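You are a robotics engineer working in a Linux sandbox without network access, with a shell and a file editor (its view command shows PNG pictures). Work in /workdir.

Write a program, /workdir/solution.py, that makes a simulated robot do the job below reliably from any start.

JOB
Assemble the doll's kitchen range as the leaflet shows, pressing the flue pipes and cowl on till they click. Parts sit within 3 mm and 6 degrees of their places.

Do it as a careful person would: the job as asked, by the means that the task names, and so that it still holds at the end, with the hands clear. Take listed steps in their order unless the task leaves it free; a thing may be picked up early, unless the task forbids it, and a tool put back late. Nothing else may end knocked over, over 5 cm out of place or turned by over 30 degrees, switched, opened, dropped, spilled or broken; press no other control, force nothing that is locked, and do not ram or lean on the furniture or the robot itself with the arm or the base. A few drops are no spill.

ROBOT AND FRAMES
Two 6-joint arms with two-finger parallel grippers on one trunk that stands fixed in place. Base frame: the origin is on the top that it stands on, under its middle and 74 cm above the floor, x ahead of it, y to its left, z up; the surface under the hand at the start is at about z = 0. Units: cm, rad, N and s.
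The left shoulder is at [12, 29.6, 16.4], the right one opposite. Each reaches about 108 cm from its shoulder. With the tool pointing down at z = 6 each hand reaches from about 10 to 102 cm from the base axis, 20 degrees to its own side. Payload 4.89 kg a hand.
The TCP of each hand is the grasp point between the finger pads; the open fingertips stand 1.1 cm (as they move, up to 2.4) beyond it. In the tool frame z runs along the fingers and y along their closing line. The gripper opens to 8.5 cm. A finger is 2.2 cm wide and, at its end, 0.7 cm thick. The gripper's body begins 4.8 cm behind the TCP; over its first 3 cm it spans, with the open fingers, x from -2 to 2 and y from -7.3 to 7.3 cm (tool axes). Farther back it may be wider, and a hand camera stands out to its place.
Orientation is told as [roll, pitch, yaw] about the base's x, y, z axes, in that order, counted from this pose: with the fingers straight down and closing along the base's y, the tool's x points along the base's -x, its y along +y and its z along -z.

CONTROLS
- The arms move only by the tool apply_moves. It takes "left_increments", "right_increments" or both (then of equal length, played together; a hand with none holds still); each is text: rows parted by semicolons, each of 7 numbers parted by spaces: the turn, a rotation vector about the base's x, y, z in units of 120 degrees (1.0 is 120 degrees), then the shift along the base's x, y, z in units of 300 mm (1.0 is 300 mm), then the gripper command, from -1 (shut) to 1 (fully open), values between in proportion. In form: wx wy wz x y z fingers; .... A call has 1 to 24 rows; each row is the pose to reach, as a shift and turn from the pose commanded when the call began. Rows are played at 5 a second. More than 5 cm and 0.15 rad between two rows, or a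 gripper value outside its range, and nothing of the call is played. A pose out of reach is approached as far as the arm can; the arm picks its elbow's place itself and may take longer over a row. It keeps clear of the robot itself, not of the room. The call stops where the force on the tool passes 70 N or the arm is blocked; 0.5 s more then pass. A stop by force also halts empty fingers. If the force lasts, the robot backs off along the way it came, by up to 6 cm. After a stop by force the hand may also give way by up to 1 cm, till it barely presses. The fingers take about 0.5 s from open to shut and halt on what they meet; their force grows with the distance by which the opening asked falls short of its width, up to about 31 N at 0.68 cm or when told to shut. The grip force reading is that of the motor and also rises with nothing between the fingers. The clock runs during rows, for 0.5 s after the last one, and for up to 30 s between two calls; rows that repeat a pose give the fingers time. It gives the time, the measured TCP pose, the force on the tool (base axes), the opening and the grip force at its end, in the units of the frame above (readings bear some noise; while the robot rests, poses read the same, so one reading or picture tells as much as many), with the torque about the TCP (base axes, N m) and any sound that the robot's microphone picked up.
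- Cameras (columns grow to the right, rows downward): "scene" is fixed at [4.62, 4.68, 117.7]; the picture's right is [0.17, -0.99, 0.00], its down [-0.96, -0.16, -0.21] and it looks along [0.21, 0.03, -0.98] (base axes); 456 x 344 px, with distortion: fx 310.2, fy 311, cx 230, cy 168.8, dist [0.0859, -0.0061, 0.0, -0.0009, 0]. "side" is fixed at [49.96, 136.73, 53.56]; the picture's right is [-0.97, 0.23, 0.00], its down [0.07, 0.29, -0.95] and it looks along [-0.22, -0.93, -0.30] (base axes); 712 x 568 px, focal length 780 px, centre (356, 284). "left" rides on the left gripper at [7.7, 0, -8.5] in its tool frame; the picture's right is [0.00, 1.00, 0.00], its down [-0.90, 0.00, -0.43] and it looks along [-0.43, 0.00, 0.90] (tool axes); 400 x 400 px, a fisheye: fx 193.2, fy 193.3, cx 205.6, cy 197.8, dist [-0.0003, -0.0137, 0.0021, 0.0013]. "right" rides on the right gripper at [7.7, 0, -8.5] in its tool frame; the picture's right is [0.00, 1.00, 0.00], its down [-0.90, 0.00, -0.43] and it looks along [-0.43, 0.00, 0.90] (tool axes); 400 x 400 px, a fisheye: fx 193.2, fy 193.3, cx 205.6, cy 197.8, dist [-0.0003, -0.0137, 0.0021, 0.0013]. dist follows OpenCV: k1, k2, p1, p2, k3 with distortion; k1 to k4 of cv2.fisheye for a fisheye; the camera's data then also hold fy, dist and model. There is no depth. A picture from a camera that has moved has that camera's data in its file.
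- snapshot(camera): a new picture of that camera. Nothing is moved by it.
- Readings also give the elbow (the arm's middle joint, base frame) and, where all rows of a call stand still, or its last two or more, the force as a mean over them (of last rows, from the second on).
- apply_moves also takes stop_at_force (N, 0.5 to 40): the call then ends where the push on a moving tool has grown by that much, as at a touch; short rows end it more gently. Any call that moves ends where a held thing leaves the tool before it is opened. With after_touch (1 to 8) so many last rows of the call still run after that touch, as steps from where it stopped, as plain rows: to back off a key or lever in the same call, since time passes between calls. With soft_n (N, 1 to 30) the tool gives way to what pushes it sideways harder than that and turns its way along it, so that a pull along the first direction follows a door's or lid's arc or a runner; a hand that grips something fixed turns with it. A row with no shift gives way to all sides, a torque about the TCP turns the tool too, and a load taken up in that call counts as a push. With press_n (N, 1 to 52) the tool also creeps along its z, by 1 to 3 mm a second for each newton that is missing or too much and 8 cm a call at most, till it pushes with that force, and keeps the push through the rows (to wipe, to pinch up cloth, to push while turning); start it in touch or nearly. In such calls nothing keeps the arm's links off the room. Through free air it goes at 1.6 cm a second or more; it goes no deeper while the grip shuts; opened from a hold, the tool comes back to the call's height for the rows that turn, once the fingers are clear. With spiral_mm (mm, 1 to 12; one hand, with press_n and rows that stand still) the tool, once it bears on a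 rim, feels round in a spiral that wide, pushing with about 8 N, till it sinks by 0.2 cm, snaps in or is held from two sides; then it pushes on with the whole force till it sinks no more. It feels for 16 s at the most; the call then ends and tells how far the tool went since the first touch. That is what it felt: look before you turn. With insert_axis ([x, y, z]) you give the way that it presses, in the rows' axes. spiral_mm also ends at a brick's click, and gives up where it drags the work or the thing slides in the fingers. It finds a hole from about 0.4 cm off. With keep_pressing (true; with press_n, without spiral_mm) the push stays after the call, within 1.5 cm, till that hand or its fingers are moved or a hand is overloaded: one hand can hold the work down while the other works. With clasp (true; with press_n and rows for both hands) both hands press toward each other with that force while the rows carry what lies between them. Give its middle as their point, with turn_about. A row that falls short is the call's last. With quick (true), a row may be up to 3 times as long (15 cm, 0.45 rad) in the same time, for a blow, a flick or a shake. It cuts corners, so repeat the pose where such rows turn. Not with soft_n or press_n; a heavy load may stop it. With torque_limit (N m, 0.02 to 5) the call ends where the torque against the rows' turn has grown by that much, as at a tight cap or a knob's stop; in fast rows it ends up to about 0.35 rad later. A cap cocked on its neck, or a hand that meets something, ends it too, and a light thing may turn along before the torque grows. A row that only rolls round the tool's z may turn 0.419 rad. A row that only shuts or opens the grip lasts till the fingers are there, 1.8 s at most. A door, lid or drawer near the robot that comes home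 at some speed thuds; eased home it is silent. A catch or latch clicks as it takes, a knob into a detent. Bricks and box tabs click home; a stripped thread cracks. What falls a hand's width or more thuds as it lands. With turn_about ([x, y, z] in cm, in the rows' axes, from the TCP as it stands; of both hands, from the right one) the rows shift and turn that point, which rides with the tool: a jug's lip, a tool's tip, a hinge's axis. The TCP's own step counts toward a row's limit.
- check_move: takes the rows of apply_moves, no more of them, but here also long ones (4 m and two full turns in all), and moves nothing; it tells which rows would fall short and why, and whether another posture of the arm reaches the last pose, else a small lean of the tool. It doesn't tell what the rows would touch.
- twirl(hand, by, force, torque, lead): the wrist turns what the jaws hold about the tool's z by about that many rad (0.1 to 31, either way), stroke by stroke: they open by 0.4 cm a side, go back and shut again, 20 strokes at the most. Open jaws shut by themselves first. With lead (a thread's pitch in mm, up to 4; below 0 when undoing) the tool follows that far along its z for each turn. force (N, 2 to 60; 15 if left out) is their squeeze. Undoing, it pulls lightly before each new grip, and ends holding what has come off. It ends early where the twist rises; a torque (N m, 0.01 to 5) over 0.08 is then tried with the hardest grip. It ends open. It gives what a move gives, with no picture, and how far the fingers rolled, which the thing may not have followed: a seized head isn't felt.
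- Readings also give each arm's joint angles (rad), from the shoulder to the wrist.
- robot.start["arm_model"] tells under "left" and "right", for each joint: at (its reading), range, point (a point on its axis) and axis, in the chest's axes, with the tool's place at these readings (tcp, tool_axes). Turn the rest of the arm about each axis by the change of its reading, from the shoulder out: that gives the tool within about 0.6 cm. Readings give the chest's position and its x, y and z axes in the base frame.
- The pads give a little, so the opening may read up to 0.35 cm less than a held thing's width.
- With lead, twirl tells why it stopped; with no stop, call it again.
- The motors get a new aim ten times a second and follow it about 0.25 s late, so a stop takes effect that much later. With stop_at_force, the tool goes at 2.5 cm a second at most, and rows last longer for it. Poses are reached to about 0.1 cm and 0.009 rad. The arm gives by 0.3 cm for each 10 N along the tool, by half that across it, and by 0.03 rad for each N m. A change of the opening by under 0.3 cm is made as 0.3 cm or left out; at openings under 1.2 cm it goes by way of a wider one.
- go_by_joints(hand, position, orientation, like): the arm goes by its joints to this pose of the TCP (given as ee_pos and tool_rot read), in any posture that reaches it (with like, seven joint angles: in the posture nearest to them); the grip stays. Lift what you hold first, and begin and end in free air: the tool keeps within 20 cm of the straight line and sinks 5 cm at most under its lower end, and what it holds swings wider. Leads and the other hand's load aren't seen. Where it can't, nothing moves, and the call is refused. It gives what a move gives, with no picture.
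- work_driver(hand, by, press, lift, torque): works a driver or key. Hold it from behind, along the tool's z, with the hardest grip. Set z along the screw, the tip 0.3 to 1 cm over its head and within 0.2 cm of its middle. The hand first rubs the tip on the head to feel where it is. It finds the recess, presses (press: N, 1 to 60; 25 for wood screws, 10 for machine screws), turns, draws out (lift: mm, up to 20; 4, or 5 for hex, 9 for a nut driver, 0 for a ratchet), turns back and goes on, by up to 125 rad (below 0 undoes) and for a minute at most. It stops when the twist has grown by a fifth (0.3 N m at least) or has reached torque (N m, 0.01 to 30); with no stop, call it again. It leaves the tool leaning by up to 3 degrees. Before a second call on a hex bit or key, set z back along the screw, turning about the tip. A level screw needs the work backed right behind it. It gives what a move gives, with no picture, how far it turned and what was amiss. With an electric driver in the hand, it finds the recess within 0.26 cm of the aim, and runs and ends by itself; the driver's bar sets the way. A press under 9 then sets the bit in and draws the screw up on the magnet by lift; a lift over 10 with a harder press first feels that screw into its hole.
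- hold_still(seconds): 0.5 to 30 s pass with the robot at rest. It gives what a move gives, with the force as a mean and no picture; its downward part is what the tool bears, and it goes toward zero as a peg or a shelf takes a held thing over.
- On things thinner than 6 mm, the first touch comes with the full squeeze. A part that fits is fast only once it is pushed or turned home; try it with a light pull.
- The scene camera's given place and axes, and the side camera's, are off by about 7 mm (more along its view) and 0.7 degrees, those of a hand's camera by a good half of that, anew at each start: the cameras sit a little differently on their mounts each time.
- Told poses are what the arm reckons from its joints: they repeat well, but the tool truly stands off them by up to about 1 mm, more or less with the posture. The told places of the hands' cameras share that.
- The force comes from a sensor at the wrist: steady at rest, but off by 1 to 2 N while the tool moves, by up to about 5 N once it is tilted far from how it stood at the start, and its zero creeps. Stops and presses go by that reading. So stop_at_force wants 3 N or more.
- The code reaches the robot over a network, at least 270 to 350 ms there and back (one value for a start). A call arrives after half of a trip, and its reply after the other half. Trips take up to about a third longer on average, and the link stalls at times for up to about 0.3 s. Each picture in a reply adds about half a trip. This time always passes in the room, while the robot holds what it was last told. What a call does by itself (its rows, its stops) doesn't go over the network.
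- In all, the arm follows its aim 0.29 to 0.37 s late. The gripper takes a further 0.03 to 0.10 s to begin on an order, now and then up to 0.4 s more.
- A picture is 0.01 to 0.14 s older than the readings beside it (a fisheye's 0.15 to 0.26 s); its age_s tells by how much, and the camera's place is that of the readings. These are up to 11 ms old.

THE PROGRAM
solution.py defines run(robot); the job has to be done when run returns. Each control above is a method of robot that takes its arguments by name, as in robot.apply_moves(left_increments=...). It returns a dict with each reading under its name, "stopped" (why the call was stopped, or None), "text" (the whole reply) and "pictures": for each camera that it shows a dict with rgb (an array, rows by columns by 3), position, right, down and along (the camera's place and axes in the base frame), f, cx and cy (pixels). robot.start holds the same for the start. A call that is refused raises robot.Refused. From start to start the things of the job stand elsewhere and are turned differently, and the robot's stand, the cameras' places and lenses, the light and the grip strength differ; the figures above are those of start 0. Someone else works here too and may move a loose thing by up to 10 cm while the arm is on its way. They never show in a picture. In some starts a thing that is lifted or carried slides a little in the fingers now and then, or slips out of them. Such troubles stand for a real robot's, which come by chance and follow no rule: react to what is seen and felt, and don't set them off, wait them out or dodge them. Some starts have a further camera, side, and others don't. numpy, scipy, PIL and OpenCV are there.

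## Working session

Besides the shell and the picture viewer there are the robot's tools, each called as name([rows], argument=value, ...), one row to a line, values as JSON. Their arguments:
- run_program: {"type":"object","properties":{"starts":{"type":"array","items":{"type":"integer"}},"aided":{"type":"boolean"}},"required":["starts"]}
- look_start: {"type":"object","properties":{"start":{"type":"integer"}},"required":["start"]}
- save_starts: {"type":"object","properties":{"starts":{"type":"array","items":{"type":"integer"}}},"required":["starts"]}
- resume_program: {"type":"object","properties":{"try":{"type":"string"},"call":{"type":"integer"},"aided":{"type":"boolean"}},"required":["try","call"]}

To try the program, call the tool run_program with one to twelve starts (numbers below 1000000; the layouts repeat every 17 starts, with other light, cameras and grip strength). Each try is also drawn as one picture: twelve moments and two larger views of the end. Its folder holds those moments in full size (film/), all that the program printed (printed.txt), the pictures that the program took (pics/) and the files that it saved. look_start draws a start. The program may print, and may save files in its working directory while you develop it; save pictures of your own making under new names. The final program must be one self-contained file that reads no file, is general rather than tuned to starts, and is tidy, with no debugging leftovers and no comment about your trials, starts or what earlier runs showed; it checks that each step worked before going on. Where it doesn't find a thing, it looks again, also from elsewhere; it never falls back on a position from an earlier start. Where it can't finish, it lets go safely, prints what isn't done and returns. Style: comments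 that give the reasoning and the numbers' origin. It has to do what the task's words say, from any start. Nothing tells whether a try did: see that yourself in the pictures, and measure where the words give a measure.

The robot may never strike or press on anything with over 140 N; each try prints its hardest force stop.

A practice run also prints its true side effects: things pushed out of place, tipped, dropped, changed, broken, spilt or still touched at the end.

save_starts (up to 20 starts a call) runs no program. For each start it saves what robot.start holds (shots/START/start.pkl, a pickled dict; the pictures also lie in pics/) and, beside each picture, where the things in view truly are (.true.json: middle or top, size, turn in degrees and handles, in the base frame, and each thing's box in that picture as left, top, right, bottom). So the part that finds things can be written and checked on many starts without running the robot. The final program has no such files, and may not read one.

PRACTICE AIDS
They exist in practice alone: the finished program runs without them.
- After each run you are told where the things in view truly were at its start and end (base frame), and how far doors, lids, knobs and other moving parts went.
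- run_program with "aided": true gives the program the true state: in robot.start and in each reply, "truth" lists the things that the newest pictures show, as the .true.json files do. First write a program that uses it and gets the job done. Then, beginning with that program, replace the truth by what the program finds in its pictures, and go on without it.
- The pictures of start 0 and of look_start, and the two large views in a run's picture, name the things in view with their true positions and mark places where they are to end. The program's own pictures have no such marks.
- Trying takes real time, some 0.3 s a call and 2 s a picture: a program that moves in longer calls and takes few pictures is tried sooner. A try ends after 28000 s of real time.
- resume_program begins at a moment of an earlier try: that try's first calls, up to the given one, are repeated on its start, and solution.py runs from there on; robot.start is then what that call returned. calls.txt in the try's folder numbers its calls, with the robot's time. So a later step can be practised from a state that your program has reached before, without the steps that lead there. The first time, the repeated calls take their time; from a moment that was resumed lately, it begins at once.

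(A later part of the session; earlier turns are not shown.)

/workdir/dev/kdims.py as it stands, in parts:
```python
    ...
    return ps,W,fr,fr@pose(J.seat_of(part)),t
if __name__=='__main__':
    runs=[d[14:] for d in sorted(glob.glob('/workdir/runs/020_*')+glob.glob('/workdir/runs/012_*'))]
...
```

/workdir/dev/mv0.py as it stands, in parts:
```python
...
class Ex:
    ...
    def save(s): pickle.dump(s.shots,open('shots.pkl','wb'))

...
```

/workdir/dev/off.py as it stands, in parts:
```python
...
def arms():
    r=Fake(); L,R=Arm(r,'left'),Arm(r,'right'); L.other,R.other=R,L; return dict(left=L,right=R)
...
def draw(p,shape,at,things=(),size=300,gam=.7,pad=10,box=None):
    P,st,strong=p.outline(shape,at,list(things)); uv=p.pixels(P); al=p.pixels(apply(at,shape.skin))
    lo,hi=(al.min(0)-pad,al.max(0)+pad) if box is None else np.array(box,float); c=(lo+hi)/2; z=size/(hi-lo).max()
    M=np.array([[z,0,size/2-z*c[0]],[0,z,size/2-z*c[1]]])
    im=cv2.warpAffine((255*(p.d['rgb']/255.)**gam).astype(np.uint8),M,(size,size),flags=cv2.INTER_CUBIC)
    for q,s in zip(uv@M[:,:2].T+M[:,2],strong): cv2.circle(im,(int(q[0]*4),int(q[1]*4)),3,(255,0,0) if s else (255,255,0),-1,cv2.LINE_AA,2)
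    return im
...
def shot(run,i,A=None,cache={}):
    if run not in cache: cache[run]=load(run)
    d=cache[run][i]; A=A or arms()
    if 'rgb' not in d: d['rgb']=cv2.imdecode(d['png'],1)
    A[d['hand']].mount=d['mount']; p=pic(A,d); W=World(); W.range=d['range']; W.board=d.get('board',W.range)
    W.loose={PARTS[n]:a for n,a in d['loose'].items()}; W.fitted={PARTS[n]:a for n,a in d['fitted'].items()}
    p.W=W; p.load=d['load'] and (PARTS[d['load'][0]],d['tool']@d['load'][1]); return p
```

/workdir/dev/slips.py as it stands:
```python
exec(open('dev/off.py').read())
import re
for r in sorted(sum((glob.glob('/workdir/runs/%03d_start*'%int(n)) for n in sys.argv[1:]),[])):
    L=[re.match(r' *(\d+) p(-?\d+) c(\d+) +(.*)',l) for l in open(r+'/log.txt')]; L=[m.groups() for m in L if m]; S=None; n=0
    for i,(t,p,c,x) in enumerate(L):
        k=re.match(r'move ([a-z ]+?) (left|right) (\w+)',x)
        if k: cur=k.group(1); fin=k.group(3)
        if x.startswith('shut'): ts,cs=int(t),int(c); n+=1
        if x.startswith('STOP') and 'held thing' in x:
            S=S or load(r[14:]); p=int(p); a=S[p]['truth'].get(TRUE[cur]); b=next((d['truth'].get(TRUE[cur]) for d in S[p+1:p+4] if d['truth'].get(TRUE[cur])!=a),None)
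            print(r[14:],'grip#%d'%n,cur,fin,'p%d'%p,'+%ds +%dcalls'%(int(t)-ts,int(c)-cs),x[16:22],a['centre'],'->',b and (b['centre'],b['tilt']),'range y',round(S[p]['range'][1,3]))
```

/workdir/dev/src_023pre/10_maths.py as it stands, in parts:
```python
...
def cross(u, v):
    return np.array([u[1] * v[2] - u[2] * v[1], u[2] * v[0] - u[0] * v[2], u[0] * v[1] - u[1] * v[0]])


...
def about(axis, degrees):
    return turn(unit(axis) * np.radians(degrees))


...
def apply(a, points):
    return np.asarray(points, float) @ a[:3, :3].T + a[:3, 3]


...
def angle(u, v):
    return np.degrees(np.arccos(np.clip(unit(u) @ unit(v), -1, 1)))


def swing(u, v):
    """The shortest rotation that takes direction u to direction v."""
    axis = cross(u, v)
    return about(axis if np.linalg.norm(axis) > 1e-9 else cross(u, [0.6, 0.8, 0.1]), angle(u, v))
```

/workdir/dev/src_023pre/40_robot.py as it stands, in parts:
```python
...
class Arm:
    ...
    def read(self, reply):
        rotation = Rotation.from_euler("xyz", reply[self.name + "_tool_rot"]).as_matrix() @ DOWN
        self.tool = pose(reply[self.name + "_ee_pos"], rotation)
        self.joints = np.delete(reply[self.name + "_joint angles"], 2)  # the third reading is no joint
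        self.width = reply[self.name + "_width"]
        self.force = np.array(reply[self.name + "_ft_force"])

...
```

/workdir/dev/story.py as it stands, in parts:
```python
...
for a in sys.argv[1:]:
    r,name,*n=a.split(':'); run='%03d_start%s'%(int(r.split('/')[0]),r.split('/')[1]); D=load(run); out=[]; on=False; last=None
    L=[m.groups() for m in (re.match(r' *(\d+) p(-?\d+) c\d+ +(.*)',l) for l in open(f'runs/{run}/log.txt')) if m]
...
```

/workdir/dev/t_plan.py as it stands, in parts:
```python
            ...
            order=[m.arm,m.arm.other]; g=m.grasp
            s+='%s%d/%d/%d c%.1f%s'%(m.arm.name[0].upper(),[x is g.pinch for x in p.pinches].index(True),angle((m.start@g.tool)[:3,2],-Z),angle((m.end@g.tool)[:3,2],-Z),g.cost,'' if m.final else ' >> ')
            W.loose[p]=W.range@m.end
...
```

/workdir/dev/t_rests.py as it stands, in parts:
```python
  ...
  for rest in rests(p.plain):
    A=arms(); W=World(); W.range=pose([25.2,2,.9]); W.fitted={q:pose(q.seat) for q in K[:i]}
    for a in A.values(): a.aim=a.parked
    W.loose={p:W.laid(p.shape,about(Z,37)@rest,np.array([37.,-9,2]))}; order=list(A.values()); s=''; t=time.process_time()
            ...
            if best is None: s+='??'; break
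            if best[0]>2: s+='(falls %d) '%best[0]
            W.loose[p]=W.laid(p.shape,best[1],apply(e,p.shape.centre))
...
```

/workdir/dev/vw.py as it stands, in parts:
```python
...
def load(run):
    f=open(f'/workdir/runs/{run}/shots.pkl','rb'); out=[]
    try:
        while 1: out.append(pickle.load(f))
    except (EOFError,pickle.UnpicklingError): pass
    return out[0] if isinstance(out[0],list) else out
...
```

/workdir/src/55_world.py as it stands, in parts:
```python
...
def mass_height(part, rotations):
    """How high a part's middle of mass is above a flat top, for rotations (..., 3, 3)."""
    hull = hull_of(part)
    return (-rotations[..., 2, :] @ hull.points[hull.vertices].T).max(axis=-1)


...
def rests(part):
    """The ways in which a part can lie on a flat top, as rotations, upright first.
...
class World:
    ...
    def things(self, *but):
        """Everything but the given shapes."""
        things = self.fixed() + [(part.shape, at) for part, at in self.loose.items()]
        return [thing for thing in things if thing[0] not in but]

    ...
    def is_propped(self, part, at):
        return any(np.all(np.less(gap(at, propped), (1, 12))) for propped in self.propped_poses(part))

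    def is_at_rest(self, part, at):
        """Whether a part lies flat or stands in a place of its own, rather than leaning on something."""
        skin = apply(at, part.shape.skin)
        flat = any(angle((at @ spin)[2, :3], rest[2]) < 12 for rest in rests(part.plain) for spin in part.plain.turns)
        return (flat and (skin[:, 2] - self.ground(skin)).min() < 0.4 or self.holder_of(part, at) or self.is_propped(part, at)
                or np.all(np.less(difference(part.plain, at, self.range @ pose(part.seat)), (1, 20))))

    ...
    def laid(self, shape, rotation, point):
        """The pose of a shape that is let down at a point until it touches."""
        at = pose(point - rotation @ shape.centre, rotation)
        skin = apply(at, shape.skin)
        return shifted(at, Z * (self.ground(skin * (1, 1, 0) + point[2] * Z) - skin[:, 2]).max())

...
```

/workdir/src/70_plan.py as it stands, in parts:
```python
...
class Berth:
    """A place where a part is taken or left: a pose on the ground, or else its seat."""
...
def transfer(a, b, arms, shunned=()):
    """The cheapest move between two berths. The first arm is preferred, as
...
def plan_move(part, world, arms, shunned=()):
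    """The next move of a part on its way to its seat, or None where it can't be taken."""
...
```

```bash
cd /workdir && sed -i 's/W.range=pose(\[25.2,2,.9\]);/W.board=W.range=pose([25.2,2,.9]);/; s/    for a in A.values(): a.aim=a.parked$/    for a in A.values(): a.aim=a.parked; a.joints=np.array(a.PARKED[a.name])/' dev/t_rests.py && (time ./py dev/t_rests.py grate "loaf tin" coal "ash pan" "oven door" "fire door" > /tmp/r1.txt 2>&1 & time ./py dev/t_rests.py hob "long pipe" "brass pipe" cowl pot cover kettle lid > /tmp/r2.txt 2>&1; wait); cat /tmp/r1.txt /tmp/r2.txt; ./py dev/slips.py 20 21 22 2>&1 | cut -c1-170
```

```text
grate down [-0. -0. -1.] L0/0/0 c0.3 0s
grate down [0. 0. 1.] L1/44/45 c3.3 >> L1/44/45 c3.3 >> L0/0/0 c0.3 7s
grate down [ 1. -0. -0.] L1/44/45 c3.3 >> L0/0/0 c0.3 2s
loaf tin down [-0. -0. -1.] L0/0/19 c0.3 0s
loaf tin down [0. 0. 1.] L0/44/45 c1.3 >> L0/44/45 c0.6 >> L0/0/19 c0.3 6s
loaf tin down [ 1. -0. -0.] L1/30/24 c1.3 >> (falls 34) L0/0/19 c0.3 2s
loaf tin down [-0.  1. -0.] L0/14/25 c0.0 >> (falls 50) L0/0/19 c0.3 9s
coal down [-0. -0. -1.] L0/0/25 c1.0 0s
coal down [0. 0. 1.] L0/59/30 c0.6 >> L0/30/59 c1.3 >> L0/0/25 c1.0 5s
coal down [ 1. -0. -0.] L0/30/59 c1.3 >> L0/0/25 c1.0 2s
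ash pan down [-0. -0. -1.] L0/0/0 c0.6 0s
ash pan down [ 0.11 -0.    0.99] L0/38/45 c1.3 >> L0/59/30 c0.0 2s
ash pan down [-0. -1. -0.] !!NONE 0s
ash pan down [0. 1. 0.] !!NONE 0s
ash pan down [ 1. -0. -0.] L0/59/30 c0.0 0s
oven door down [ 1. -0. -0.] L0/0/0 c2.0 >> L0/59/30 c2.3 4s
oven door down [-0.98  0.17 -0.  ] L1/35/36 c0.6 >> L3/45/45 c0.0 4s
fire door down [ 1. -0. -0.] L0/0/0 c2.0 >> L0/59/30 c2.3 2s
fire door down [-0.95  0.31  0.  ] L1/27/30 c0.6 >> L3/46/45 c0.6 4s
hob down [-0. -0. -1.] L0/0/0 c1.0 0s
hob down [-0.19 -0.    0.98] !!NONE 0s
hob down [ 1. -0. -0.] !!NONE 0s
long pipe down [-0. -0. -1.] L1/0/0 c0.1 0s
long pipe down [ 1. -0.  0.] L1/45/45 c1.4 0s
long pipe down [0. 0. 1.] L1/45/44 c1.4 >> L1/45/45 c1.4 1s
brass pipe down [-0. -0. -1.] L0/0/0 c0.1 0s
brass pipe down [ 1. -0.  0.] L0/45/45 c1.4 0s
brass pipe down [0. 0. 1.] L0/45/44 c1.4 >> L0/45/45 c1.4 1s
cowl down [-0. -0. -1.] L0/0/0 c0.0 0s
cowl down [ 0.58 -0.    0.82] L0/54/14 c1.3 >> L0/30/45 c0.3 0s
cowl down [0. 0. 1.] L0/14/20 c1.0 >> L0/54/14 c1.3 >> L0/30/45 c0.3 3s
cowl down [ 0.97 -0.   -0.26] L0/30/45 c0.3 0s
pot down [-0. -0. -1.] L5/14/14 c0.0 0s
pot down [ 0.8 -0.  -0.6] L5/23/29 c0.0 0s
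pot down [ 1. -0.  0.] L5/45/45 c0.0 0s
pot down [0. 0. 1.] L1/59/52 c1.6 >> (falls 50) L5/23/29 c0.0 11s
cover down [-0. -0. -1.] L0/0/0 c0.0 0s
cover down [ 0.82 -0.    0.57] L1/19/40 c2.0 >> (falls 65) L0/0/0 c0.0 1s
cover down [0. 0. 1.] L1/29/25 c2.0 >> L1/19/40 c2.0 >> (falls 65) L0/0/0 c0.0 3s
kettle down [-0. -0. -1.] L0/0/0 c0.0 0s
kettle down [ 0.3  -0.    0.95] !!NONE 30s
kettle down [ 1.   -0.    0.01] !!NONE 0s
kettle down [ 0.71 -0.   -0.71] L3/44/0 c2.5 0s
lid down [-0. -0. -1.] L0/0/0 c0.6 0s
lid down [ 0.75 -0.    0.66] L1/26/35 c2.3 >> (falls 70) L0/0/0 c0.6 6s
lid down [0. 0. 1.] L1/59/50 c3.0 >> (falls 61) L0/30/59 c1.3 >> L0/0/0 c0.6 12s
lid down [ 1. -0. -0.] L0/30/59 c1.3 >> L0/0/0 c0.6 6s
020_start52 grip#3 coal True p38 +5s +4calls row 6  [18.5, 31.2, 1.8] -> ([19.7, 14.2, 1.8], 0) range y 2
020_start58 grip#9 fire door False p87 +4s +2calls row 8  [36.0, 29.9, 1.3] -> ([38.2, 32.2, 1.3], 90) range y -3
020_start58 grip#21 lid True p197 +2s +2calls row 5  [19.2, -32.1, 1.9] -> ([19.2, -31.7, 1.9], 0) range y -3
020_start61 grip#4 ash pan True p67 +5s +4calls row 5  [38.8, 23.7, 1.8] -> ([42.6, 17.8, 1.6], 175) range y 7
020_start61 grip#5 ash pan True p72 +3s +2calls row 8  [42.6, 17.8, 1.6] -> ([43.3, 17.9, 1.6], 175) range y 7
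020_start64 grip#1 grate True p25 +8s +4calls row 17 [10.7, 24.3, 0.7] -> ([23.0, 11.6, 2.6], 23) range y 2
020_start64 grip#7 ash pan True p56 +7s +4calls row 10 [43.2, -13.9, 1.8] -> ([33.4, 4.0, 1.6], 175) range y 2
020_start70 grip#1 grate True p30 +5s +4calls row 5  [12.3, 21.7, 0.7] -> ([12.1, 19.1, 0.7], 0) range y 7
020_start74 grip#10 hob True p88 +3s +2calls row 8  [44.0, 17.5, 1.9] -> ([46.7, 17.0, 1.9], 0) range y 7
020_start74 grip#11 hob True p92 +2s +2calls row 6  [45.2, 23.0, 1.9] -> ([45.1, 22.9, 1.9], 0) range y 7
020_start80 grip#2 grate True p28 +7s +4calls row 15 [35.2, -23.0, 1.6] -> ([27.2, 0.9, 7.6], 90) range y -3
020_start80 grip#6 coal True p81 +5s +4calls row 5  [25.8, 24.1, 1.8] -> ([24.9, 14.5, 1.8], 180) range y -2
020_start80 grip#13 hob True p173 +68s +35calls row 4  [26.0, -2.3, 11.8] -> ([24.5, -2.1, 10.1], 2) range y -2
020_start80 grip#13 hob True p173 +74s +39calls row 3  [26.0, -2.3, 11.8] -> ([24.5, -2.1, 10.1], 2) range y -2
Traceback (most recent call last):
  File "/workdir/dev/slips.py", line 11, in <module>
    print(r[14:],'grip#%d'%n,cur,fin,'p%d'%p,'+%ds +%dcalls'%(int(t)-ts,int(c)-cs),x[16:22],a['centre'],'->',b and (b['centre'],b['tilt']),'range y',round(S[p]['range'][1
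                                                                                            ~^^^^^^^^^^
TypeError: 'NoneType' object is not subscriptable
real	0m57.881s
user	0m57.416s
sys	0m0.074s

real	1m23.744s
user	2m20.463s
sys	0m0.195s
```

```bash
cd /workdir && ./py dev/story.py "23/202:fire door:3500"; echo; ./py dev/story.py "23/210:fire door:2500"; echo;  ./py dev/story.py "23/212:oven door:3500"
```

```text
== 23/202 fire door i0.82 p126<43.5 21.9 1.3 t90> 
  1478 MOVE (0 -1.53 1.89) 27/30 DROP [slip] i0.67 p129<29.1 -11.5 2.1 t90> i0.72 
  1538 MOVE (0 -0.43 1.89) 3/30 i0.90 p133<27.5 -10.1 4.0 t90> 
  1615 MOVE! (3.48) 61/30 DROP [slip] chk p136 0.37 i0.00 p138<19.6 -11.9 2.7 t90> i0.00 Snear i0.61 
  1702 MOVE (0 -1.53 1.89) 0/17 i0.52 p146<43.2 7.9 1.5 t90> i0.54 i0.52 
  1780 MOVE (-0.78 -1.08 1.89) 0/0 i0.48 p151<43.4 8.0 1.5 t90> 
  1853 MOVE! (-0.78 -1.08 1.89) 59/30 DROP [slip] i0.80 p154<33.0 6.5 1.5 t90> i0.46 i0.55 shove i0.79 i0.49 i0.52 shove i0.49 i0.48 i0.52 shove i0.58 i0.50 i0.53 shove i0.78 i0.49 i0.52 shove i0.55 i0.51 shove i0.80 i0.48 i0.51 shove i0.57 i0.50 i0.52 shove i0.81 i0.50 i0.52 shove i0.81 i0.51 i0.52 shove FAILED fire door Trouble('the held thing left the tool')

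== 23/210 fire door i0.85 p122<44.4 31.8 1.3 t90> 
  1643 MOVE (0 -1.53 1.89) 27/30 DROP [slip] i0.87 p125<32.2 15.7 2.1 t109> i0.60 shove i0.87 p128<32.3 16.1 1.5 t90> i0.42 i0.87 shove i0.87 i0.44 shove i0.87 i0.88 shove i0.87 i0.42 i0.45 shove i0.87 i0.86 shove i0.76 i0.87 i0.45 shove i0.88 i0.44 shove i0.87 i0.88 shove i0.85 i0.87 i0.44 shove i0.85 i0.87 i0.44 shove i0.86 i0.85 shove i0.88 i0.42 i0.89 shove i0.87 i0.89 shove i0.85 i0.87 shove FAILED fire door Trouble('the held thing left the tool')

== 23/212 oven door i0.64 p337<37.0 12.0 3.7 t0> 
  2752 MOVE! (5.26) 1/0 DROP [slip] i0.58 p340<30.7 4.8 1.6 t71> i0.84 i0.80 shove i0.82 p344<27.4 8.0 1.7 t91> i0.85 shove i0.50 p347<27.2 2.7 1.2 t90> i0.62 shove i0.73 p350<21.6 4.3 1.2 t90> shove i0.71 p352<17.3 8.4 0.6 t90> i0.67 shove i0.76 p355<17.0 10.1 0.6 t90> shove i0.72 p357<17.1 12.1 0.6 t90> shove i0.73 p359<17.2 14.2 0.6 t90> shove i0.63 p361<17.2 16.2 0.6 t90> shove i0.68 p363<17.0 17.9 0.6 t90> shove i0.64 p365<16.8 19.6 0.6 t90> shove i0.63 p367<16.9 21.6 0.6 t90> shove i0.90 p369<17.8 22.8 0.6 t90> i0.88 shove i0.92 p372<18.4 23.7 0.6 t90> i0.89 shove i0.57 p375<18.5 23.7 0.6 t90> i0.85 i0.84 shove FAILED oven door Trouble('the held thing left the tool')
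```

```bash
cd /workdir && cat > /tmp/d1.py <<'E'
exec(open('dev/off.py').read())
ims=[]
for run,name,idx in [('023_start202','fire door',(146,156,160)),('023_start210','fire door',(128,131,140)),('023_start212','oven door',(340,344,347,352,372))]:
    D=load(run); A=arms()
    for i in idx:
        p=shot(run,i,A,{run:D}); part=PARTS[name]; at=p.W.loose.get(part); t=p.d['truth'][TRUE[name]]
        print(run,i,t['centre'],t['tilt'],t['yaw'],t.get('size'),'est',apply(at,part.shape.centre),at[2,:3],'range',p.W.range[:3,3])
        ims.append(draw(p,part.shape,at,p.W.things(part.shape),size=260,pad=25))
while len(ims)%4: ims.append(ims[0]*0)
from PIL import Image
Image.fromarray(np.vstack([np.hstack(ims[k:k+4]) for k in range(0,len(ims),4)])).save('/tmp/a.png')
E
./py /tmp/d1.py
```

```text
023_start202 146 [43.2, 7.9, 1.5] 90 72.0 [4.3, 1.3, 3.8] est [43.222  8.004  1.235] [ 0.951 -0.309 -0.   ] range [25.259 -2.998  0.9  ]
023_start202 156 [33.0, 6.5, 1.5] 90 -25.0 [4.3, 1.3, 3.8] est [33.015  6.461  1.538] [-1.    -0.006 -0.01 ] range [25.259 -2.998  0.9  ]
023_start202 160 [33.0, 6.5, 1.5] 90 -25.0 [4.3, 1.3, 3.8] est [32.953  6.412  1.542] [-1.    -0.004  0.014] range [25.259 -2.998  0.9  ]
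023_start210 128 [32.3, 16.1, 1.5] 90 -132.0 [4.3, 1.3, 3.8] est [35.052 21.05   1.609] [ 0.946  0.036 -0.321] range [25.206  7.065  0.9  ]
023_start210 131 [32.3, 16.1, 1.5] 90 -132.0 [4.3, 1.3, 3.8] est [35.265 21.175  1.545] [1.    0.004 0.007] range [25.206  7.065  0.9  ]
023_start210 140 [32.3, 16.1, 1.5] 90 -132.0 [4.3, 1.3, 3.8] est [32.248 16.033  0.673] [ 1.     0.011 -0.022] range [25.206  7.065  0.9  ]
023_start212 340 [30.7, 4.8, 1.6] 71 -97.0 [6.9, 1.3, 5.6] est [27.547 -8.849  4.826] [0.004 0.005 1.   ] range [ 25.18  -12.993   0.9  ]
023_start212 344 [27.4, 8.0, 1.7] 91 -164.0 [6.9, 1.3, 5.6] est [24.828  3.29   1.612] [ 0.945 -0.038 -0.326] range [ 25.18  -12.993   0.9  ]
023_start212 347 [27.2, 2.7, 1.2] 90 -177.0 [6.9, 1.3, 5.6] est [27.43   1.982  1.409] [ 0.998 -0.062  0.025] range [ 25.18  -12.993   0.9  ]
023_start212 352 [17.3, 8.4, 0.6] 90 178.0 [6.9, 1.3, 5.6] est [17.357  8.602  1.219] [ 0.984 -0.177  0.016] range [ 25.18  -12.993   0.9  ]
023_start212 372 [18.4, 23.7, 0.6] 90 158.0 [6.9, 1.3, 5.6] est [18.273 23.716  1.541] [ 1.    -0.    -0.009] range [ 25.18  -12.993   0.9  ]
```

View /tmp/a.png

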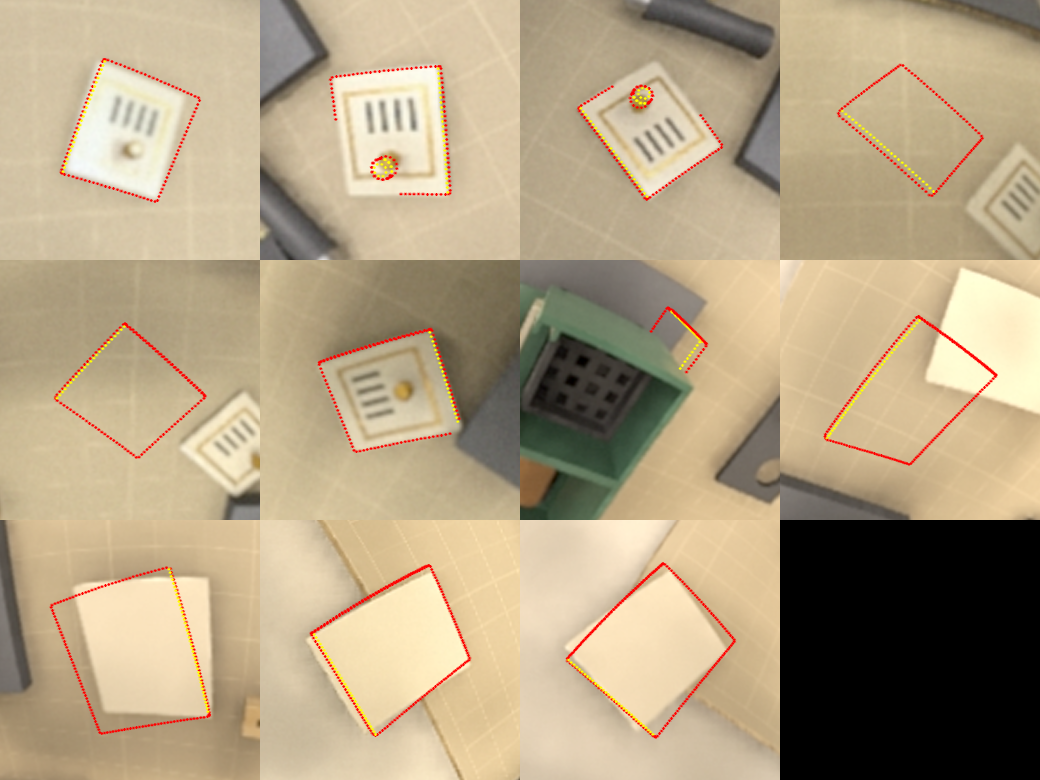

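```bash
cd /workdir && grep -E "hunt fire door|inspect fire door" runs/023_start202/log.txt | sed -n 6,22p | cut -c1-150; echo; grep -E "hunt fire door|inspect fire door" runs/023_start210/log.txt | sed -n 2,14p | cut -c1-150; echo;  grep -E "hunt oven door|inspect oven door|shove oven" runs/023_start212/log.txt | sed -n 2,22p | cut -c1-150; echo; ./py dev/story.py "23/202:oven door:2500"
```

```text
1615 p133 c811 inspect fire door 0.90 (0.11 5.91)
1669 p138 c841 hunt fire door 0.00 0 0.17 0.55 (23.22 -5.69 8.02) (0.05 -0.18 -0.98)
1669 p138 c841 inspect fire door 0.00 (0.16 2.79)
1677 p139 c844 hunt fire door 0.00 0 0.13 0.60 (19.42 -0.02 0.79) (-0.99 -0.00 0.15)
1677 p139 c844 inspect fire door 0.00 (0.20 4.43)
1702 p143 c858 hunt fire door 0.61 0.62 0.64 0.85 (19.56 -11.85 1.85) (-0.48 0.88 0.02)
1702 p143 c858 inspect fire door 0.61 (0.11 2.07)
1766 p146 c887 inspect fire door 0.52 (0.31 179.24)
1773 p147 c892 inspect fire door 0.54 (0.08 179.90)
1780 p148 c897 inspect fire door 0.52 (0.04 1.07)
1853 p151 c932 inspect fire door 0.48 (0.16 0.32)
1894 p154 c955 hunt fire door 0.00 0 0.41 0.80 (33.01 6.38 0.66) (0.43 0.90 -0.09)
1894 p154 c955 inspect fire door 0.80 (7.52 137.22)
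1902 p155 c958 hunt fire door 0.46 0.51 0.41 0.83 (33.01 6.41 0.65) (-0.43 -0.90 0.04)
1902 p155 c958 inspect fire door 0.46 (0.88 178.28)
1913 p156 c963 hunt fire door 0.55 0.52 0.40 0.82 (33.01 6.41 0.65) (-0.43 -0.90 0.04)
1913 p156 c963 inspect fire door 0.55 (0.03 0.78)

1693 p125 c870 hunt fire door 0.00 0 0.59 0.87 (32.03 15.92 1.29) (0.68 -0.66 -0.32)
1693 p125 c870 inspect fire door 0.87 (9.01 153.35)
1700 p126 c873 hunt fire door 0.60 0.58 0.59 0.89 (32.05 15.91 1.33) (-0.68 0.66 0.32)
1700 p126 c873 inspect fire door 0.60 (0.07 0.94)
1742 p128 c893 hunt fire door 0.18 0 0.56 0.87 (32.26 16.02 0.66) (0.74 -0.67 -0.01)
1742 p128 c893 inspect fire door 0.87 (5.83 18.04)
1752 p129 c898 hunt fire door 0.42 0.48 0.52 0.87 (32.27 16.04 0.66) (0.74 -0.67 -0.00)
1752 p129 c898 inspect fire door 0.42 (0.03 179.74)
1760 p130 c901 hunt fire door 0.37 0.24 0.54 0.87 (32.26 16.04 0.65) (0.74 -0.67 0.01)
1760 p130 c901 inspect fire door 0.87 (0.02 179.93)
1797 p132 c919 hunt fire door 0.20 0 0.53 0.87 (32.25 16.01 0.67) (-0.74 0.68 0.01)
1797 p132 c919 inspect fire door 0.87 (6.04 179.75)
1808 p133 c924 hunt fire door 0.37 0.39 0.52 0.87 (32.26 16.03 0.66) (0.74 -0.67 0.00)

2787 p340 c1467 hunt oven door 0.00 0 0.28 0.58 (27.15 2.20 7.88) (-0.48 0.43 -0.77)
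2787 p340 c1467 inspect oven door 0.58 (11.47 165.62)
2794 p341 c1470 hunt oven door 0.84 0.78 0.85 0.91 (30.62 4.88 1.61) (-0.95 0.09 0.31)
2794 p341 c1470 inspect oven door 0.84 (7.83 155.79)
2801 p342 c1473 hunt oven door 0.80 0.83 0.84 0.90 (30.63 4.84 1.64) (-0.94 0.09 0.33)
2801 p342 c1473 inspect oven door 0.80 (0.23 2.78)
2821 p342 c1480 shove oven door -0.15 False (-6.29 -1.66 0.09) (-1.00 0.90 1.60)
2834 p344 c1490 hunt oven door 0.00 0 0.57 0.82 (27.43 8.00 1.80) (0.28 -0.96 0.02)
2834 p344 c1490 inspect oven door 0.82 (5.39 70.39)
2840 p345 c1493 hunt oven door 0.00 0 0.65 0.85 (27.42 7.98 1.79) (0.28 -0.96 0.03)
2840 p345 c1493 inspect oven door 0.85 (0.02 0.37)
2869 p345 c1500 shove oven door -0.15 False (0.01 -6.50 0.03) (-0.90 0.90 1.40)
2884 p347 c1512 hunt oven door 0.50 0.85 0.84 0.89 (27.19 2.72 1.25) (-0.05 1.00 0.01)
2884 p347 c1512 inspect oven door 0.50 (0.80 166.87)
2889 p348 c1515 hunt oven door 0.62 0.84 0.83 0.87 (27.14 2.69 1.26) (-0.06 1.00 -0.01)
2889 p348 c1515 inspect oven door 0.62 (0.05 0.78)
2914 p348 c1522 shove oven door -0.14 False (-6.28 1.70 0.13) (0.90 0.20 4.40)
2927 p350 c1532 hunt oven door 0.73 0.85 0.86 0.89 (21.62 4.33 1.21) (0.02 1.00 0.02)
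2927 p350 c1532 inspect oven door 0.73 (0.27 4.37)
2969 p350 c1545 shove oven door -0.09 False (-4.61 4.62 0.06) (0.30 -1.50 2.20)
2981 p352 c1555 hunt oven door 0.71 0.74 0.74 0.88 (17.29 8.36 0.62) (0.03 1.00 0.03)

== 23/202 oven door i0.63 p83<37.0 22.0 3.7 t0> 
  967 MOVE! (5.26) 1/0 DROP [slip] chk p86 0.28 i0.00 p88<33.8 -4.9 2.6 t90> i0.00 Snear Sall lead i0.95 shove i0.85 p110<36.1 -1.2 2.6 t90> i0.92 [the oven door can't be taken] i0.35 [the oven door can't be taken] i0.94 i0.93 
  1275 MOVE (0 -2.83 2.78) 45/36 i0.55 p120<27.6 -10.8 5.6 t90> 
  1351 MOVE! (5.26) 59/30 pushT -0.05 chk p125 0.70 DONE oven door 509.70
```

```bash
cd /workdir && cat src/65_find.py
```

```text
# --------------------------------------------------------------------------
# Finding: each pixel is likened to the kit's paints, and drawings of a part,
# in every way that it can lie, are matched to the patches of its paint.
# --------------------------------------------------------------------------

# Mean and spread of each paint's tone, beside that of the table in the same
# light: the logarithms of brightness, of red over blue and of green over both.
TONES = {"table": ((0, 0, 0), (0.07, 0.02, 0.01)), "board": ((-0.23, 0.2, 0.04), (0.08, 0.02, 0.01)),
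         "black": ((-1, -0.08, -0.02), (0.27, 0.07, 0.02)), "coal": ((-1.25, 0.15, -0.07), (0.27, 0.18, 0.04)),
         "silver": ((-0.2, -0.07, -0.01), (0.4, 0.06, 0.02)), "loaf": ((-0.46, 0.85, 0.08), (0.12, 0.1, 0.03)),
         "cream": ((0.02, 0.09, 0.03), (0.15, 0.04, 0.015)), "brass": ((-0.75, 1, 0.28), (0.35, 0.33, 0.1)),
         "copper": ((-0.7, 0.85, -0.05), (0.55, 0.35, 0.05)), "blue": ((-0.66, -0.64, 0), (0.25, 0.17, 0.03)),
         "lining": ((-1, 1.1, -0.08), (0.7, 0.45, 0.07)),
         "green": ((-1.3, -0.12, 0.3), (0.5, 0.1, 0.1)), "slate": ((-0.72, -0.15, -0.03), (0.22, 0.05, 0.02))}
PAINTS = list(TONES)[2:]
GROUNDS = {"table": 3, "board": 3, "slate": 3, "black": 10}  # what parts may lie on, and how much likelier it is than a part
ANY, SEEN = len(PAINTS), len(PAINTS) + 1  # two more layers of a picture's paints
EDGES_ALONE = 0.13  # edges alone agree more easily than edges and paints, by about so much
SEARCHED = ((-6, 54), (-58, 58))  # the table between the robot's bases, the leaflet and its edges


def tone_of(colours):
    return np.log(colours + 8) @ np.float32([[1 / 3, 1, -0.5], [1 / 3, 0, 1], [1 / 3, -1, -0.5]])


def local_median(tone, counted, window):
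    """The other pixels are set to the lowest and the highest value in turn, which doesn't
    sway it, and a few of them to the whole picture's level, for where none is counted."""
    scale, level = np.float32([80, 200, 400]), np.median(tone[counted | ~counted.any()], axis=0)
    others = np.array([0, 255] * 10 + [128])[np.cumsum(~counted).reshape(400, 400, 1) % 21]
    coded = np.clip(np.where(counted[..., None], (tone - level) * scale + 128.5, others), 0, 255)
    return (cv2.medianBlur(np.uint8(coded), window) - np.float32(128)) / scale + level


def backdrop(picture, things):
    """The depth and paint that each pixel would have if there were only these things."""
    pixels = np.stack(np.meshgrid(*[np.arange(0.5, 400, 2)] * 2), axis=-1).reshape(-1, 2)
    rays = picture.rays(pixels)
    depths, paints = first_hits([*things, (picture.hand, picture.tool)], picture.eye, rays)
    unseen = ~picture.in_field(pixels) | picture.behind_arms(rays, depths)
    depths[unseen], paints[unseen] = 0, ""
    return (each.reshape(200, 200).repeat(2, axis=0).repeat(2, axis=1) for each in (depths, paints))


def tones(picture, world):
    """The picture's tones with the light taken out, and masks of where each kind of bare ground would be seen."""
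    _, paints = backdrop(picture, world.fixed())
    if world.range is None:
        paints[paints == "table"] = "board"
    masks = {ground: np.uint8(paints == ground) for ground in GROUNDS}
    tone = tone_of(picture.image)
    light = tone - masks["board"][..., None] * np.float32(TONES["board"][0])
    pale = cv2.erode(masks["table"] + masks["board"], np.ones((5, 5))) > 0
    rough = local_median(light, pale, 201)
    if world.range is not None:
        # Then over 10 cm, with dark pixels counted a quarter: the hob would fill most of that.
        counted = pale & ((light - rough)[..., 0] > -0.4) | pale & (np.arange(400) % 4 == 0)
        rough = local_median(light, counted, int(5 * picture.focal[0] / (picture.eye[2] + 2)) * 2 + 1)
    return tone - rough, masks


def density(tone, mean, spread):
    return (1 + (((tone - np.float32(mean)) / np.float32(spread)) ** 2).sum(axis=-1) / 6) ** -4.5 / np.prod(spread)


def paint_layers(picture, world):
    """For each pixel how like each paint it is, how unlike the ground, and whether it is seen."""
    if picture.paints is None:
        tone, masks = tones(picture, world)
        ground = 1e-9
        for name, mask in masks.items():
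            mean, spread = TONES[name]
            shadow = density(tone, np.add(mean, (-0.3, 0, 0)), np.multiply(spread, (2, 1.5, 1.5)))
            ground = ground + cv2.dilate(mask, np.ones((5, 5))) * GROUNDS[name] * (density(tone, mean, spread) + shadow / 6)
        each = np.dstack([density(tone, *TONES[paint]) for paint in PAINTS])
        best = each.max(axis=-1, keepdims=True)
        painted = best / (best + ground[..., None])
        layers = np.dstack([painted * np.sqrt(each / best), painted, np.ones((400, 400))])
        picture.paints = np.uint8(255 * layers * cv2.erode(sum(masks.values()), np.ones((5, 5)))[..., None])
    return picture.paints


def layers_at(picture, world, points):
    column, row = np.moveaxis(np.clip(picture.pixels(points).round().astype(int), 0, 399), -1, 0)
    return paint_layers(picture, world)[row, column].astype(np.float32) / 255


class Patch:
    """The paints about a point of a picture, on a grid that suits a shape's size."""

    def __init__(self, picture, world, shape, middle, slide):
        self.shape, self.eye, self.slide = shape, picture.eye, slide
        cells = np.stack(np.meshgrid(*[np.arange(-18 - slide, 19 + slide)] * 2), axis=-1)
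        self.grid = middle + (shape.radius + 0.4) / 17 * cells @ swing(Z, middle - self.eye)[:, :2].T
        self.layers = layers_at(picture, world, self.grid)
        self.rays = unit(self.grid[slide:slide + 37, slide:slide + 37].reshape(-1, 3) - self.eye)

    def match(self, at):
        """Slides a drawing of the shape over the patch. Gives the best share of pixels that agree,
        among those in the drawing and the painted ones just outside it, and where that is."""
        paints = first_hits([(self.shape, at)], self.eye, self.rays)[1].reshape(37, 37)

        def overlap(layer, mask):
            return cv2.matchTemplate(np.ascontiguousarray(self.layers[..., layer]), np.float32(mask), cv2.TM_CCORR)

        inside = paints != ""
        filled = ndimage.binary_fill_holes(inside)
        ring = ndimage.binary_dilation(filled, iterations=3) & ~filled
        agree = sum(overlap(PAINTS.index(paint), paints == paint) for paint in np.unique(paints[inside]))
        share = agree / (0.7 * overlap(SEEN, inside) + 0.3 * inside.sum() + overlap(ANY, ring) + 1)
        row, column = np.unravel_index(share.argmax(), share.shape)
        return share.max(), self.grid[row + 18, column + 18]


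def sighted(world, shape, rotation, eye, point):
    """The pose of a shape that lies on the line of sight through a point."""
    for _ in range(2):
        at = world.laid(shape, rotation, point)
        point = eye + (point - eye) * (apply(at, shape.centre)[2] - eye[2]) / (point[2] - eye[2])
    return world.laid(shape, rotation, point)


def showing(pictures, point, things):
    """The pictures that show a point, the nearest first."""
    pictures = [p for p in pictures if np.linalg.norm(p.eye - point) < 42 and p.shows(point, things)]
    return sorted(pictures, key=lambda p: np.linalg.norm(p.eye - point))


def paint_map(pictures, world):
    """The paints as from above, just over the board or the fitted hob, at 0.4 cm a cell; near pictures count most."""
    grid = np.stack(np.meshgrid(*(np.arange(*span, 0.4) for span in SEARCHED), [1.6], indexing="ij"), axis=-1)[:, :, 0]
    over_hob = world.ground(grid.reshape(-1, 3) + HOB_TOP * Z).reshape(grid.shape[:2]) > HOB_TOP
    grid[over_hob] += HOB_TOP * Z
    total = sum(layers_at(p, world, grid) * (30 / np.linalg.norm(grid - p.eye, axis=-1, keepdims=True)) ** 10
                for p in pictures)
    return grid, total / (total[..., SEEN:] + 0.02)


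def spots(shape, grid, layers):
    """Where there are patches of a shape's main paint that have about its size. The tin has two."""
    paint = sum(layers[..., PAINTS.index(name)] for name in ({*shape.paints} if "loaf" in shape.paints else shape.paints[:1]))
    heat = ndimage.gaussian_filter(paint, shape.radius) - 0.7 * ndimage.gaussian_filter(paint, 2.5 * shape.radius)
    peaks = (heat == ndimage.maximum_filter(heat, 7)) & (heat > 0.2 * heat.max()) & (heat > 0.02)
    return grid[peaks][np.argsort(-heat[peaks])[:12]]


def settle(part, guess, pictures, world, reaches=(4, 3, 2, 2)):
    """Fits a loose part. Where that comes near to a way in which it can lie, it does lie so."""
    things, part = world.things(part.shape), part.plain
    shape = part.shape
    at, found = fit(shape, guess, leeway((0.5, 0.5, 0.15), (6, 6, 15)), pictures, things, reaches)
    lying = []
    for rest in rests(part):
        down = min(((at @ spin)[:3, :3] @ -rest[2] for spin in part.turns), key=lambda d: d[2])
        if down[2] < -0.5:
            lying += world.leanings(shape, swing(down, -Z) @ at[:3, :3], apply(at, shape.centre))
    guess = min(lying, key=lambda p: gap(p, at)[1], default=None)
    if guess is None or gap(guess, at)[1] > 35:
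        return at, found
    slack = 0.5 if len(world.tilts(shape, apply(at, shape.centre), 30)) == 1 else 2
    snapped = fit(shape, guess, leeway((0.3, 0.3, 0.04), (slack, slack, 8)), pictures, things, (3, 2))
    return snapped if snapped[1] > found - 0.1 else (at, found)


def rolled(kettle, at, pictures, things):
    """The kettle is nearly a ball, so only its bow and spout tell how it is turned: of all
    rotations, it has the one that puts the bow on thin dark lines and the spout on blue."""
    belly, radius = 1.35 * Z, 1.65
    bow, spout = (np.vstack([apply(rod.at, spread(rod.half[2], 0.25)[:, None] * Z) for rod in kettle.wires if rod.paint == paint])
                  for paint in ("black", "blue"))

    def scores(middle, rotations):
        total = np.zeros(len(rotations))
        for picture in pictures:
            tone, ahead = tone_of(picture.image), middle - picture.eye
            size = int(0.45 * picture.focal[0] / np.linalg.norm(ahead)) * 2 + 1
            column, row = np.clip(picture.pixels(middle), size, 399 - size).astype(int)
            dark = cv2.morphologyEx(tone[..., 0], cv2.MORPH_BLACKHAT, np.ones((size, size))) / 0.3
            blue = 1.3 - (tone[..., 1] - np.median(tone[row - size:row + size, column - size:column + size, 1])) / 0.35
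            for marks, layer in ((bow, dark), (spout, blue)):
                points = middle + (marks - belly) @ rotations.transpose(0, 2, 1)
                seen = np.linalg.norm(np.cross(unit(points - picture.eye), ahead), axis=-1) > radius
                seen |= ((points - middle) @ ahead < 0) & (marks is bow)
                layer = ndimage.gaussian_filter(np.clip(layer, 0, 1), 1)
                total += (seen * (ndimage.map_coordinates(layer, picture.pixels(points).T[::-1], order=1).T - 0.25)).mean(axis=1)
        return total

    middle, results = apply(at, belly), []
    rotations = Rotation.from_quat(np.random.default_rng(0).normal(size=(30000, 4))).as_matrix()  # about 7 degrees apart
    score = scores(middle, rotations)
    for _ in range(3):
        best = rotations[score.argmax()]
        score[np.einsum("nij,ij->n", rotations, best) > 1 + 2 * np.cos(np.radians(22))] = -np.inf
        results.append(fit(kettle.figure(at), pose(middle - best @ belly, best), leeway((0.2, 0.2, 0.1), 6), pictures, things)[0])
    return max(results, key=lambda result: scores(apply(result, belly), result[None, :3, :3])[0])


def spun(part, at, pictures, things):
    """Turns a round part about its axis to where its wires stand out most from what lies beside them."""
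    if not part.wires or not pictures:
        return at
    if part.glossy:
        return rolled(part, at, pictures, things)
    marks = np.vstack([apply(rod.at, spread(rod.half[2], 0.1)[:, None] * Z) for rod in part.wires])
    spins = [pose(rotation=about(Z, a)) for a in range(360)]
    points, score = np.array([apply(at @ spin, marks) for spin in spins]), np.zeros(len(spins))
    for picture in pictures:
        away = (points - picture.eye).reshape(-1, 3)
        front = first_hits([(part.plain.shape, at), (picture.hand, picture.tool)], picture.eye, unit(away))[0]
        seen = (front > np.linalg.norm(away, axis=1)).reshape(len(spins), -1)
        tone = tone_of(cv2.remap(picture.image, np.float32(picture.pixels(points)), None, cv2.INTER_LINEAR))
        odd = (tone - ndimage.median_filter(tone, (51, 1, 1), mode="wrap")) / (0.1, 0.1, 0.02)
        score += (np.minimum(np.linalg.norm(odd, axis=2), 4) * seen).sum(axis=1) / np.linalg.norm(away[0]) ** 2
    return at @ spins[ndimage.gaussian_filter1d(score, 2, mode="wrap").argmax()]


def creases_found(shape, at, pictures, things):
    found = []
    for picture in pictures:
        points, steps, plain = picture.outline(shape, at, things)
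        if np.count_nonzero(plain == 0):
            misses, sure = picture.edges_beside(points[plain == 0], steps[plain == 0], 2)
            found += list(sure * np.exp(-0.5 * misses ** 2))
    return np.mean(found) if found else 1.0


def merit(part, at, found, pictures, world):
    """How well a pose explains the pictures' paints and edges, from 0 to 1. Some
    parts look much the same upside down, and few do lie so: that counts for less."""
    shape = part.plain.shape
    paint = np.mean([Patch(p, world, shape, apply(at, shape.centre), 1).match(at)[0] for p in pictures])
    usual = at[2, 2] > 0.6 or part.is_door or "pipe" in part.name
    if usual and part.name == "ash pan":  # only the creases of its hollow tell its top from its bottom
        paint *= min(1, creases_found(shape, at, pictures, world.things(shape)) / 0.55)
    skin = apply(at, shape.skin)
    lies = abs((skin[:, 2] - world.ground(skin)).min()) < 0.3
    return paint * (0.3 + 0.7 * found) * (1 if usual else 0.85) * (1 if lies else 0.75)


def recognise(part, point, pictures, world):
    """The merit and pose of a part, if it is the thing that lies at about this point."""
    plain, shape, pictures = part.plain, part.plain.shape, showing(pictures, point, world.fixed())[:3]
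    if not pictures:
        return 0.0, None
    patch, tries = Patch(pictures[0], world, shape, point, 12), []
    for rest, tilt in itertools.product(rests(plain), world.tilts(shape, point, 14)):
        matches = [(*patch.match(sighted(world, shape, tilt @ rotation, patch.eye, point)), tilt @ rotation)
                   for rotation in headings(plain, rest)]
        shares = np.array([match[0] for match in matches])
        peaks = np.flatnonzero(shares == ndimage.maximum_filter1d(shares, 3, mode="wrap"))
        tries += [(*matches[i], rest is rests(plain)[0]) for i in peaks[np.argsort(-shares[peaks])[:4]]]
    tries.sort(key=lambda t: -t[0])
    results = [(0.0, None)]
    for share, where, rotation, _ in [t for t in tries if t[3]][:2] + [t for t in tries if not t[3]][:4]:
        if share > max(0.2, 0.7 * tries[0][0]):
            at, found = settle(part, sighted(world, shape, rotation, patch.eye, where), pictures, world)
            results.append((merit(part, at, found, pictures, world), at))
    return max(results, key=lambda r: r[0])


def find_range(pictures):
    """The range's rough pose: it is the only green thing on the table, and it faces the robot."""
    world = World()
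    grid, layers = paint_map(pictures, world)
    heat = ndimage.gaussian_filter(layers[..., PAINTS.index("green")], 10)
    point = grid.reshape(-1, 3)[heat.argmax()]
    picture = min(pictures, key=lambda p: np.linalg.norm(p.eye - point))
    height = BOARD_TOP + RANGE.centre[2]

    def at_height(p):
        return picture.eye + (p - picture.eye) * (height - picture.eye[2]) / (p[2] - picture.eye[2])

    def standing(p, yaw):
        return pose(at_height(p) - about(Z, yaw) @ RANGE.centre, about(Z, yaw))

    patch = Patch(picture, world, RANGE, at_height(point), 12)
    share, where, yaw = max(((*patch.match(standing(point, yaw)), yaw) for yaw in range(-40, 41, 5)), key=lambda t: t[0])
    for p in pictures:
        p.paints = None  # they were worked out without the board
    return standing(where, yaw) if share > 0.4 else None


def in_holder(part, guess, pictures, world, least_yellow):
    """The merit and pose of a door, if it stands at about this pose or the other way round. Its faces
    then look like the board, so its edges tell, and the yellow of its knob which way it faces."""
    shape, middle = part.shape, apply(guess, part.shape.solids[0].at[:3, 3])
    views = showing(pictures, middle + Z, world.fixed())[:4]

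    def yellowness(at):
        spot, total = apply(at, part.pinches[0].point), 0
        for p in views:
            if shape.paints[shape.cast(apply(inverse(at), p.eye), unit([spot - p.eye]) @ at[:3, :3])[1][0]] == "brass":
                ring = np.array([swing(Z, spot - p.eye) @ about(Z, a) @ X for a in range(0, 360, 45)])
                pixels = np.float32(p.pixels(spot + np.array([0.2 * ring, 0.9 * ring])))
                inner, outer = tone_of(cv2.remap(p.image, pixels, None, cv2.INTER_LINEAR)) @ (0, 1, 3)
                total += np.percentile(inner, 75) - np.median(outer) - 0.25
        return total

    guess = max(guess, turned(guess, about(Z, 180), middle), key=yellowness)
    at, found = fit(shape, guess, leeway((0.1, 0.2, 0.03), (0.5, 1.5, 0.7)), views, world.things(shape), (3, 3, 2, 2))
    return (found - EDGES_ALONE, at) if views and yellowness(at) > least_yellow else (0.0, None)


def identify(parts, pictures, world):
    """Enters the parts that the pictures show. Parts of one paint can pass
    for each other, so the places are shared out for the best sum of merits."""
    grid, layers = paint_map(pictures, world)
    places, claims = [], {}
    for row, part in enumerate(parts):
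        results = [recognise(part, point, pictures, world) for point in spots(part.shape, grid, layers)]
        results += [in_holder(part, world.board @ pose(holder.centre * (1, 1, 0)), pictures, world, 0.2)
                    for holder, slot in HOLDERS.items() if part.is_door and 0 < slot - 2 * part.shape.high[1] < 0.5]
        for score, at in results:
            if score > 0.2:
                middle = apply(at, part.shape.centre)
                column = next((i for i, p in enumerate(places) if np.linalg.norm(p - middle) < 1.6), len(places))
                places[column:column + 1] = [middle]
                claims[row, column] = max(claims.get((row, column), (0, None)), (score, at), key=lambda r: r[0])
    merits = np.array([[claims.get((row, column), [0])[0] for column in range(len(places))] for row in range(len(parts))])
    for row, column in sorted(zip(*linear_sum_assignment(-merits ** 2)), key=lambda pair: -merits[pair]):
        others = [(part.shape, at) for part, at in world.loose.items()]
        if merits[row, column] and distances(others, places[column][None], 2)[0] > 0.9:
            world.loose[parts[row]] = claims[row, column][1]
            world.met.add(parts[row].name)
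```

```bash
cd /workdir && cat > dev/t_stuck.py <<'E'
# why a state has no plan: t_stuck.py run index part
exec(open('dev/off.py').read())
def state(run,i,name):
    A=arms(); p=shot(run,i,A); W=p.W; part=PARTS[name]
    for a in A.values(): a.aim=a.parked; a.joints=np.array(a.PARKED[a.name])
    return W,part,list(A.values())
def route(W,p,order,n=5):
    s=''; t=time.process_time()
    for _ in range(n):
        m=plan_move(p,W,order)
        if m is None: s+='!!NONE here=%s'%bool(transfer(*[Berth(p,W,W.loose[p])]*2,order)); break
        g=m.grasp; s+='%s%d/%d/%d c%.1f%s'%(m.arm.name[0].upper(),[x is g.pinch for x in p.pinches].index(True),angle((m.start@g.tool)[:3,2],-Z),angle((m.end@g.tool)[:3,2],-Z),g.cost,'' if m.final else ' >> ')
        W.loose[p]=e=W.range@m.end; W.awry.discard(p)
        if not m.final and not W.is_propped(p,e):
            best=None
            for r in rests(p.plain):
                for sp in p.plain.turns:
                    dn=(e@sp)[:3,:3]@-r[2]; a=angle(dn,-Z); ax=cross(dn,-Z)
                    h=mass_height(p.plain,np.array([about(ax if a>.1 else X,a*k/10)@e[:3,:3] for k in range(11)]))
                    if np.all(np.diff(h)<.01) and (best is None or a<best[0]): best=a,swing(dn,-Z)@e[:3,:3]
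            if best is None: s+='??'; break
            if best[0]>2: s+='(falls %d) '%best[0]
            W.loose[p]=W.laid(p.shape,best[1],apply(e,p.shape.centre))
        if m.final: break
    return s+' %ds'%(time.process_time()-t)
if __name__=='__main__':
  for a in sys.argv[1:]:
    r,idx,name=a.split(':'); n,s=r.split('/')
    for i in idx.split(','):
        W,p,order=state('%03d_start%s'%(int(n),s),int(i),name); at=W.loose[p]
        print(a,i,apply(at,p.shape.centre),'down',-at[2,:3],'rest',bool(W.is_at_rest(p,at)),route(W,p,order),flush=True)
E
./py dev/t_stuck.py "23/212:342,348,351,353,361,373:oven door" "23/202:156:fire door" "23/210:126:fire door"; grep -c . runs/023_start212/log.txt; grep -E "FAILED|DONE" runs/023_start212/log.txt
```

```text
23/212:342,348,351,353,361,373:oven door 342 [30.64   4.931  1.429] down [-0.953  0.073  0.294] rest False !!NONE here=False 0s
23/212:342,348,351,353,361,373:oven door 348 [27.184  2.717  1.211] down [-0.984  0.177 -0.004] rest True !!NONE here=True 3s
23/212:342,348,351,353,361,373:oven door 351 [17.357  8.602  1.219] down [-0.984  0.177 -0.016] rest True !!NONE here=True 3s
23/212:342,348,351,353,361,373:oven door 353 [17.291  8.357  0.624] down [-1.    -0.005 -0.026] rest True !!NONE here=True 3s
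23/212:342,348,351,353,361,373:oven door 361 [17.216 16.169  0.661] down [-0.999 -0.007 -0.031] rest True !!NONE here=True 3s
23/212:342,348,351,353,361,373:oven door 373 [18.445 23.692  0.655] down [-1.    -0.001  0.026] rest True !!NONE here=False 0s
23/202:156:fire door 156 [33.015  6.461  1.538] down [1.    0.006 0.01 ] rest True !!NONE here=False 0s
23/210:126:fire door 126 [32.025 15.92   1.29 ] down [-0.945 -0.052  0.322] rest False !!NONE here=False 0s
480
 309 p38 c168 DONE grate 187.60
 494 p56 c269 DONE loaf tin 185.60
2605 p328 c1370 FAILED coal Stuck('the coal was not found')
2746 p336 c1444 DONE ash pan 141.00
3424 p377 c1763 FAILED oven door Trouble('the held thing left the tool')
3605 p389 c1858 DONE fire door 180.90
```

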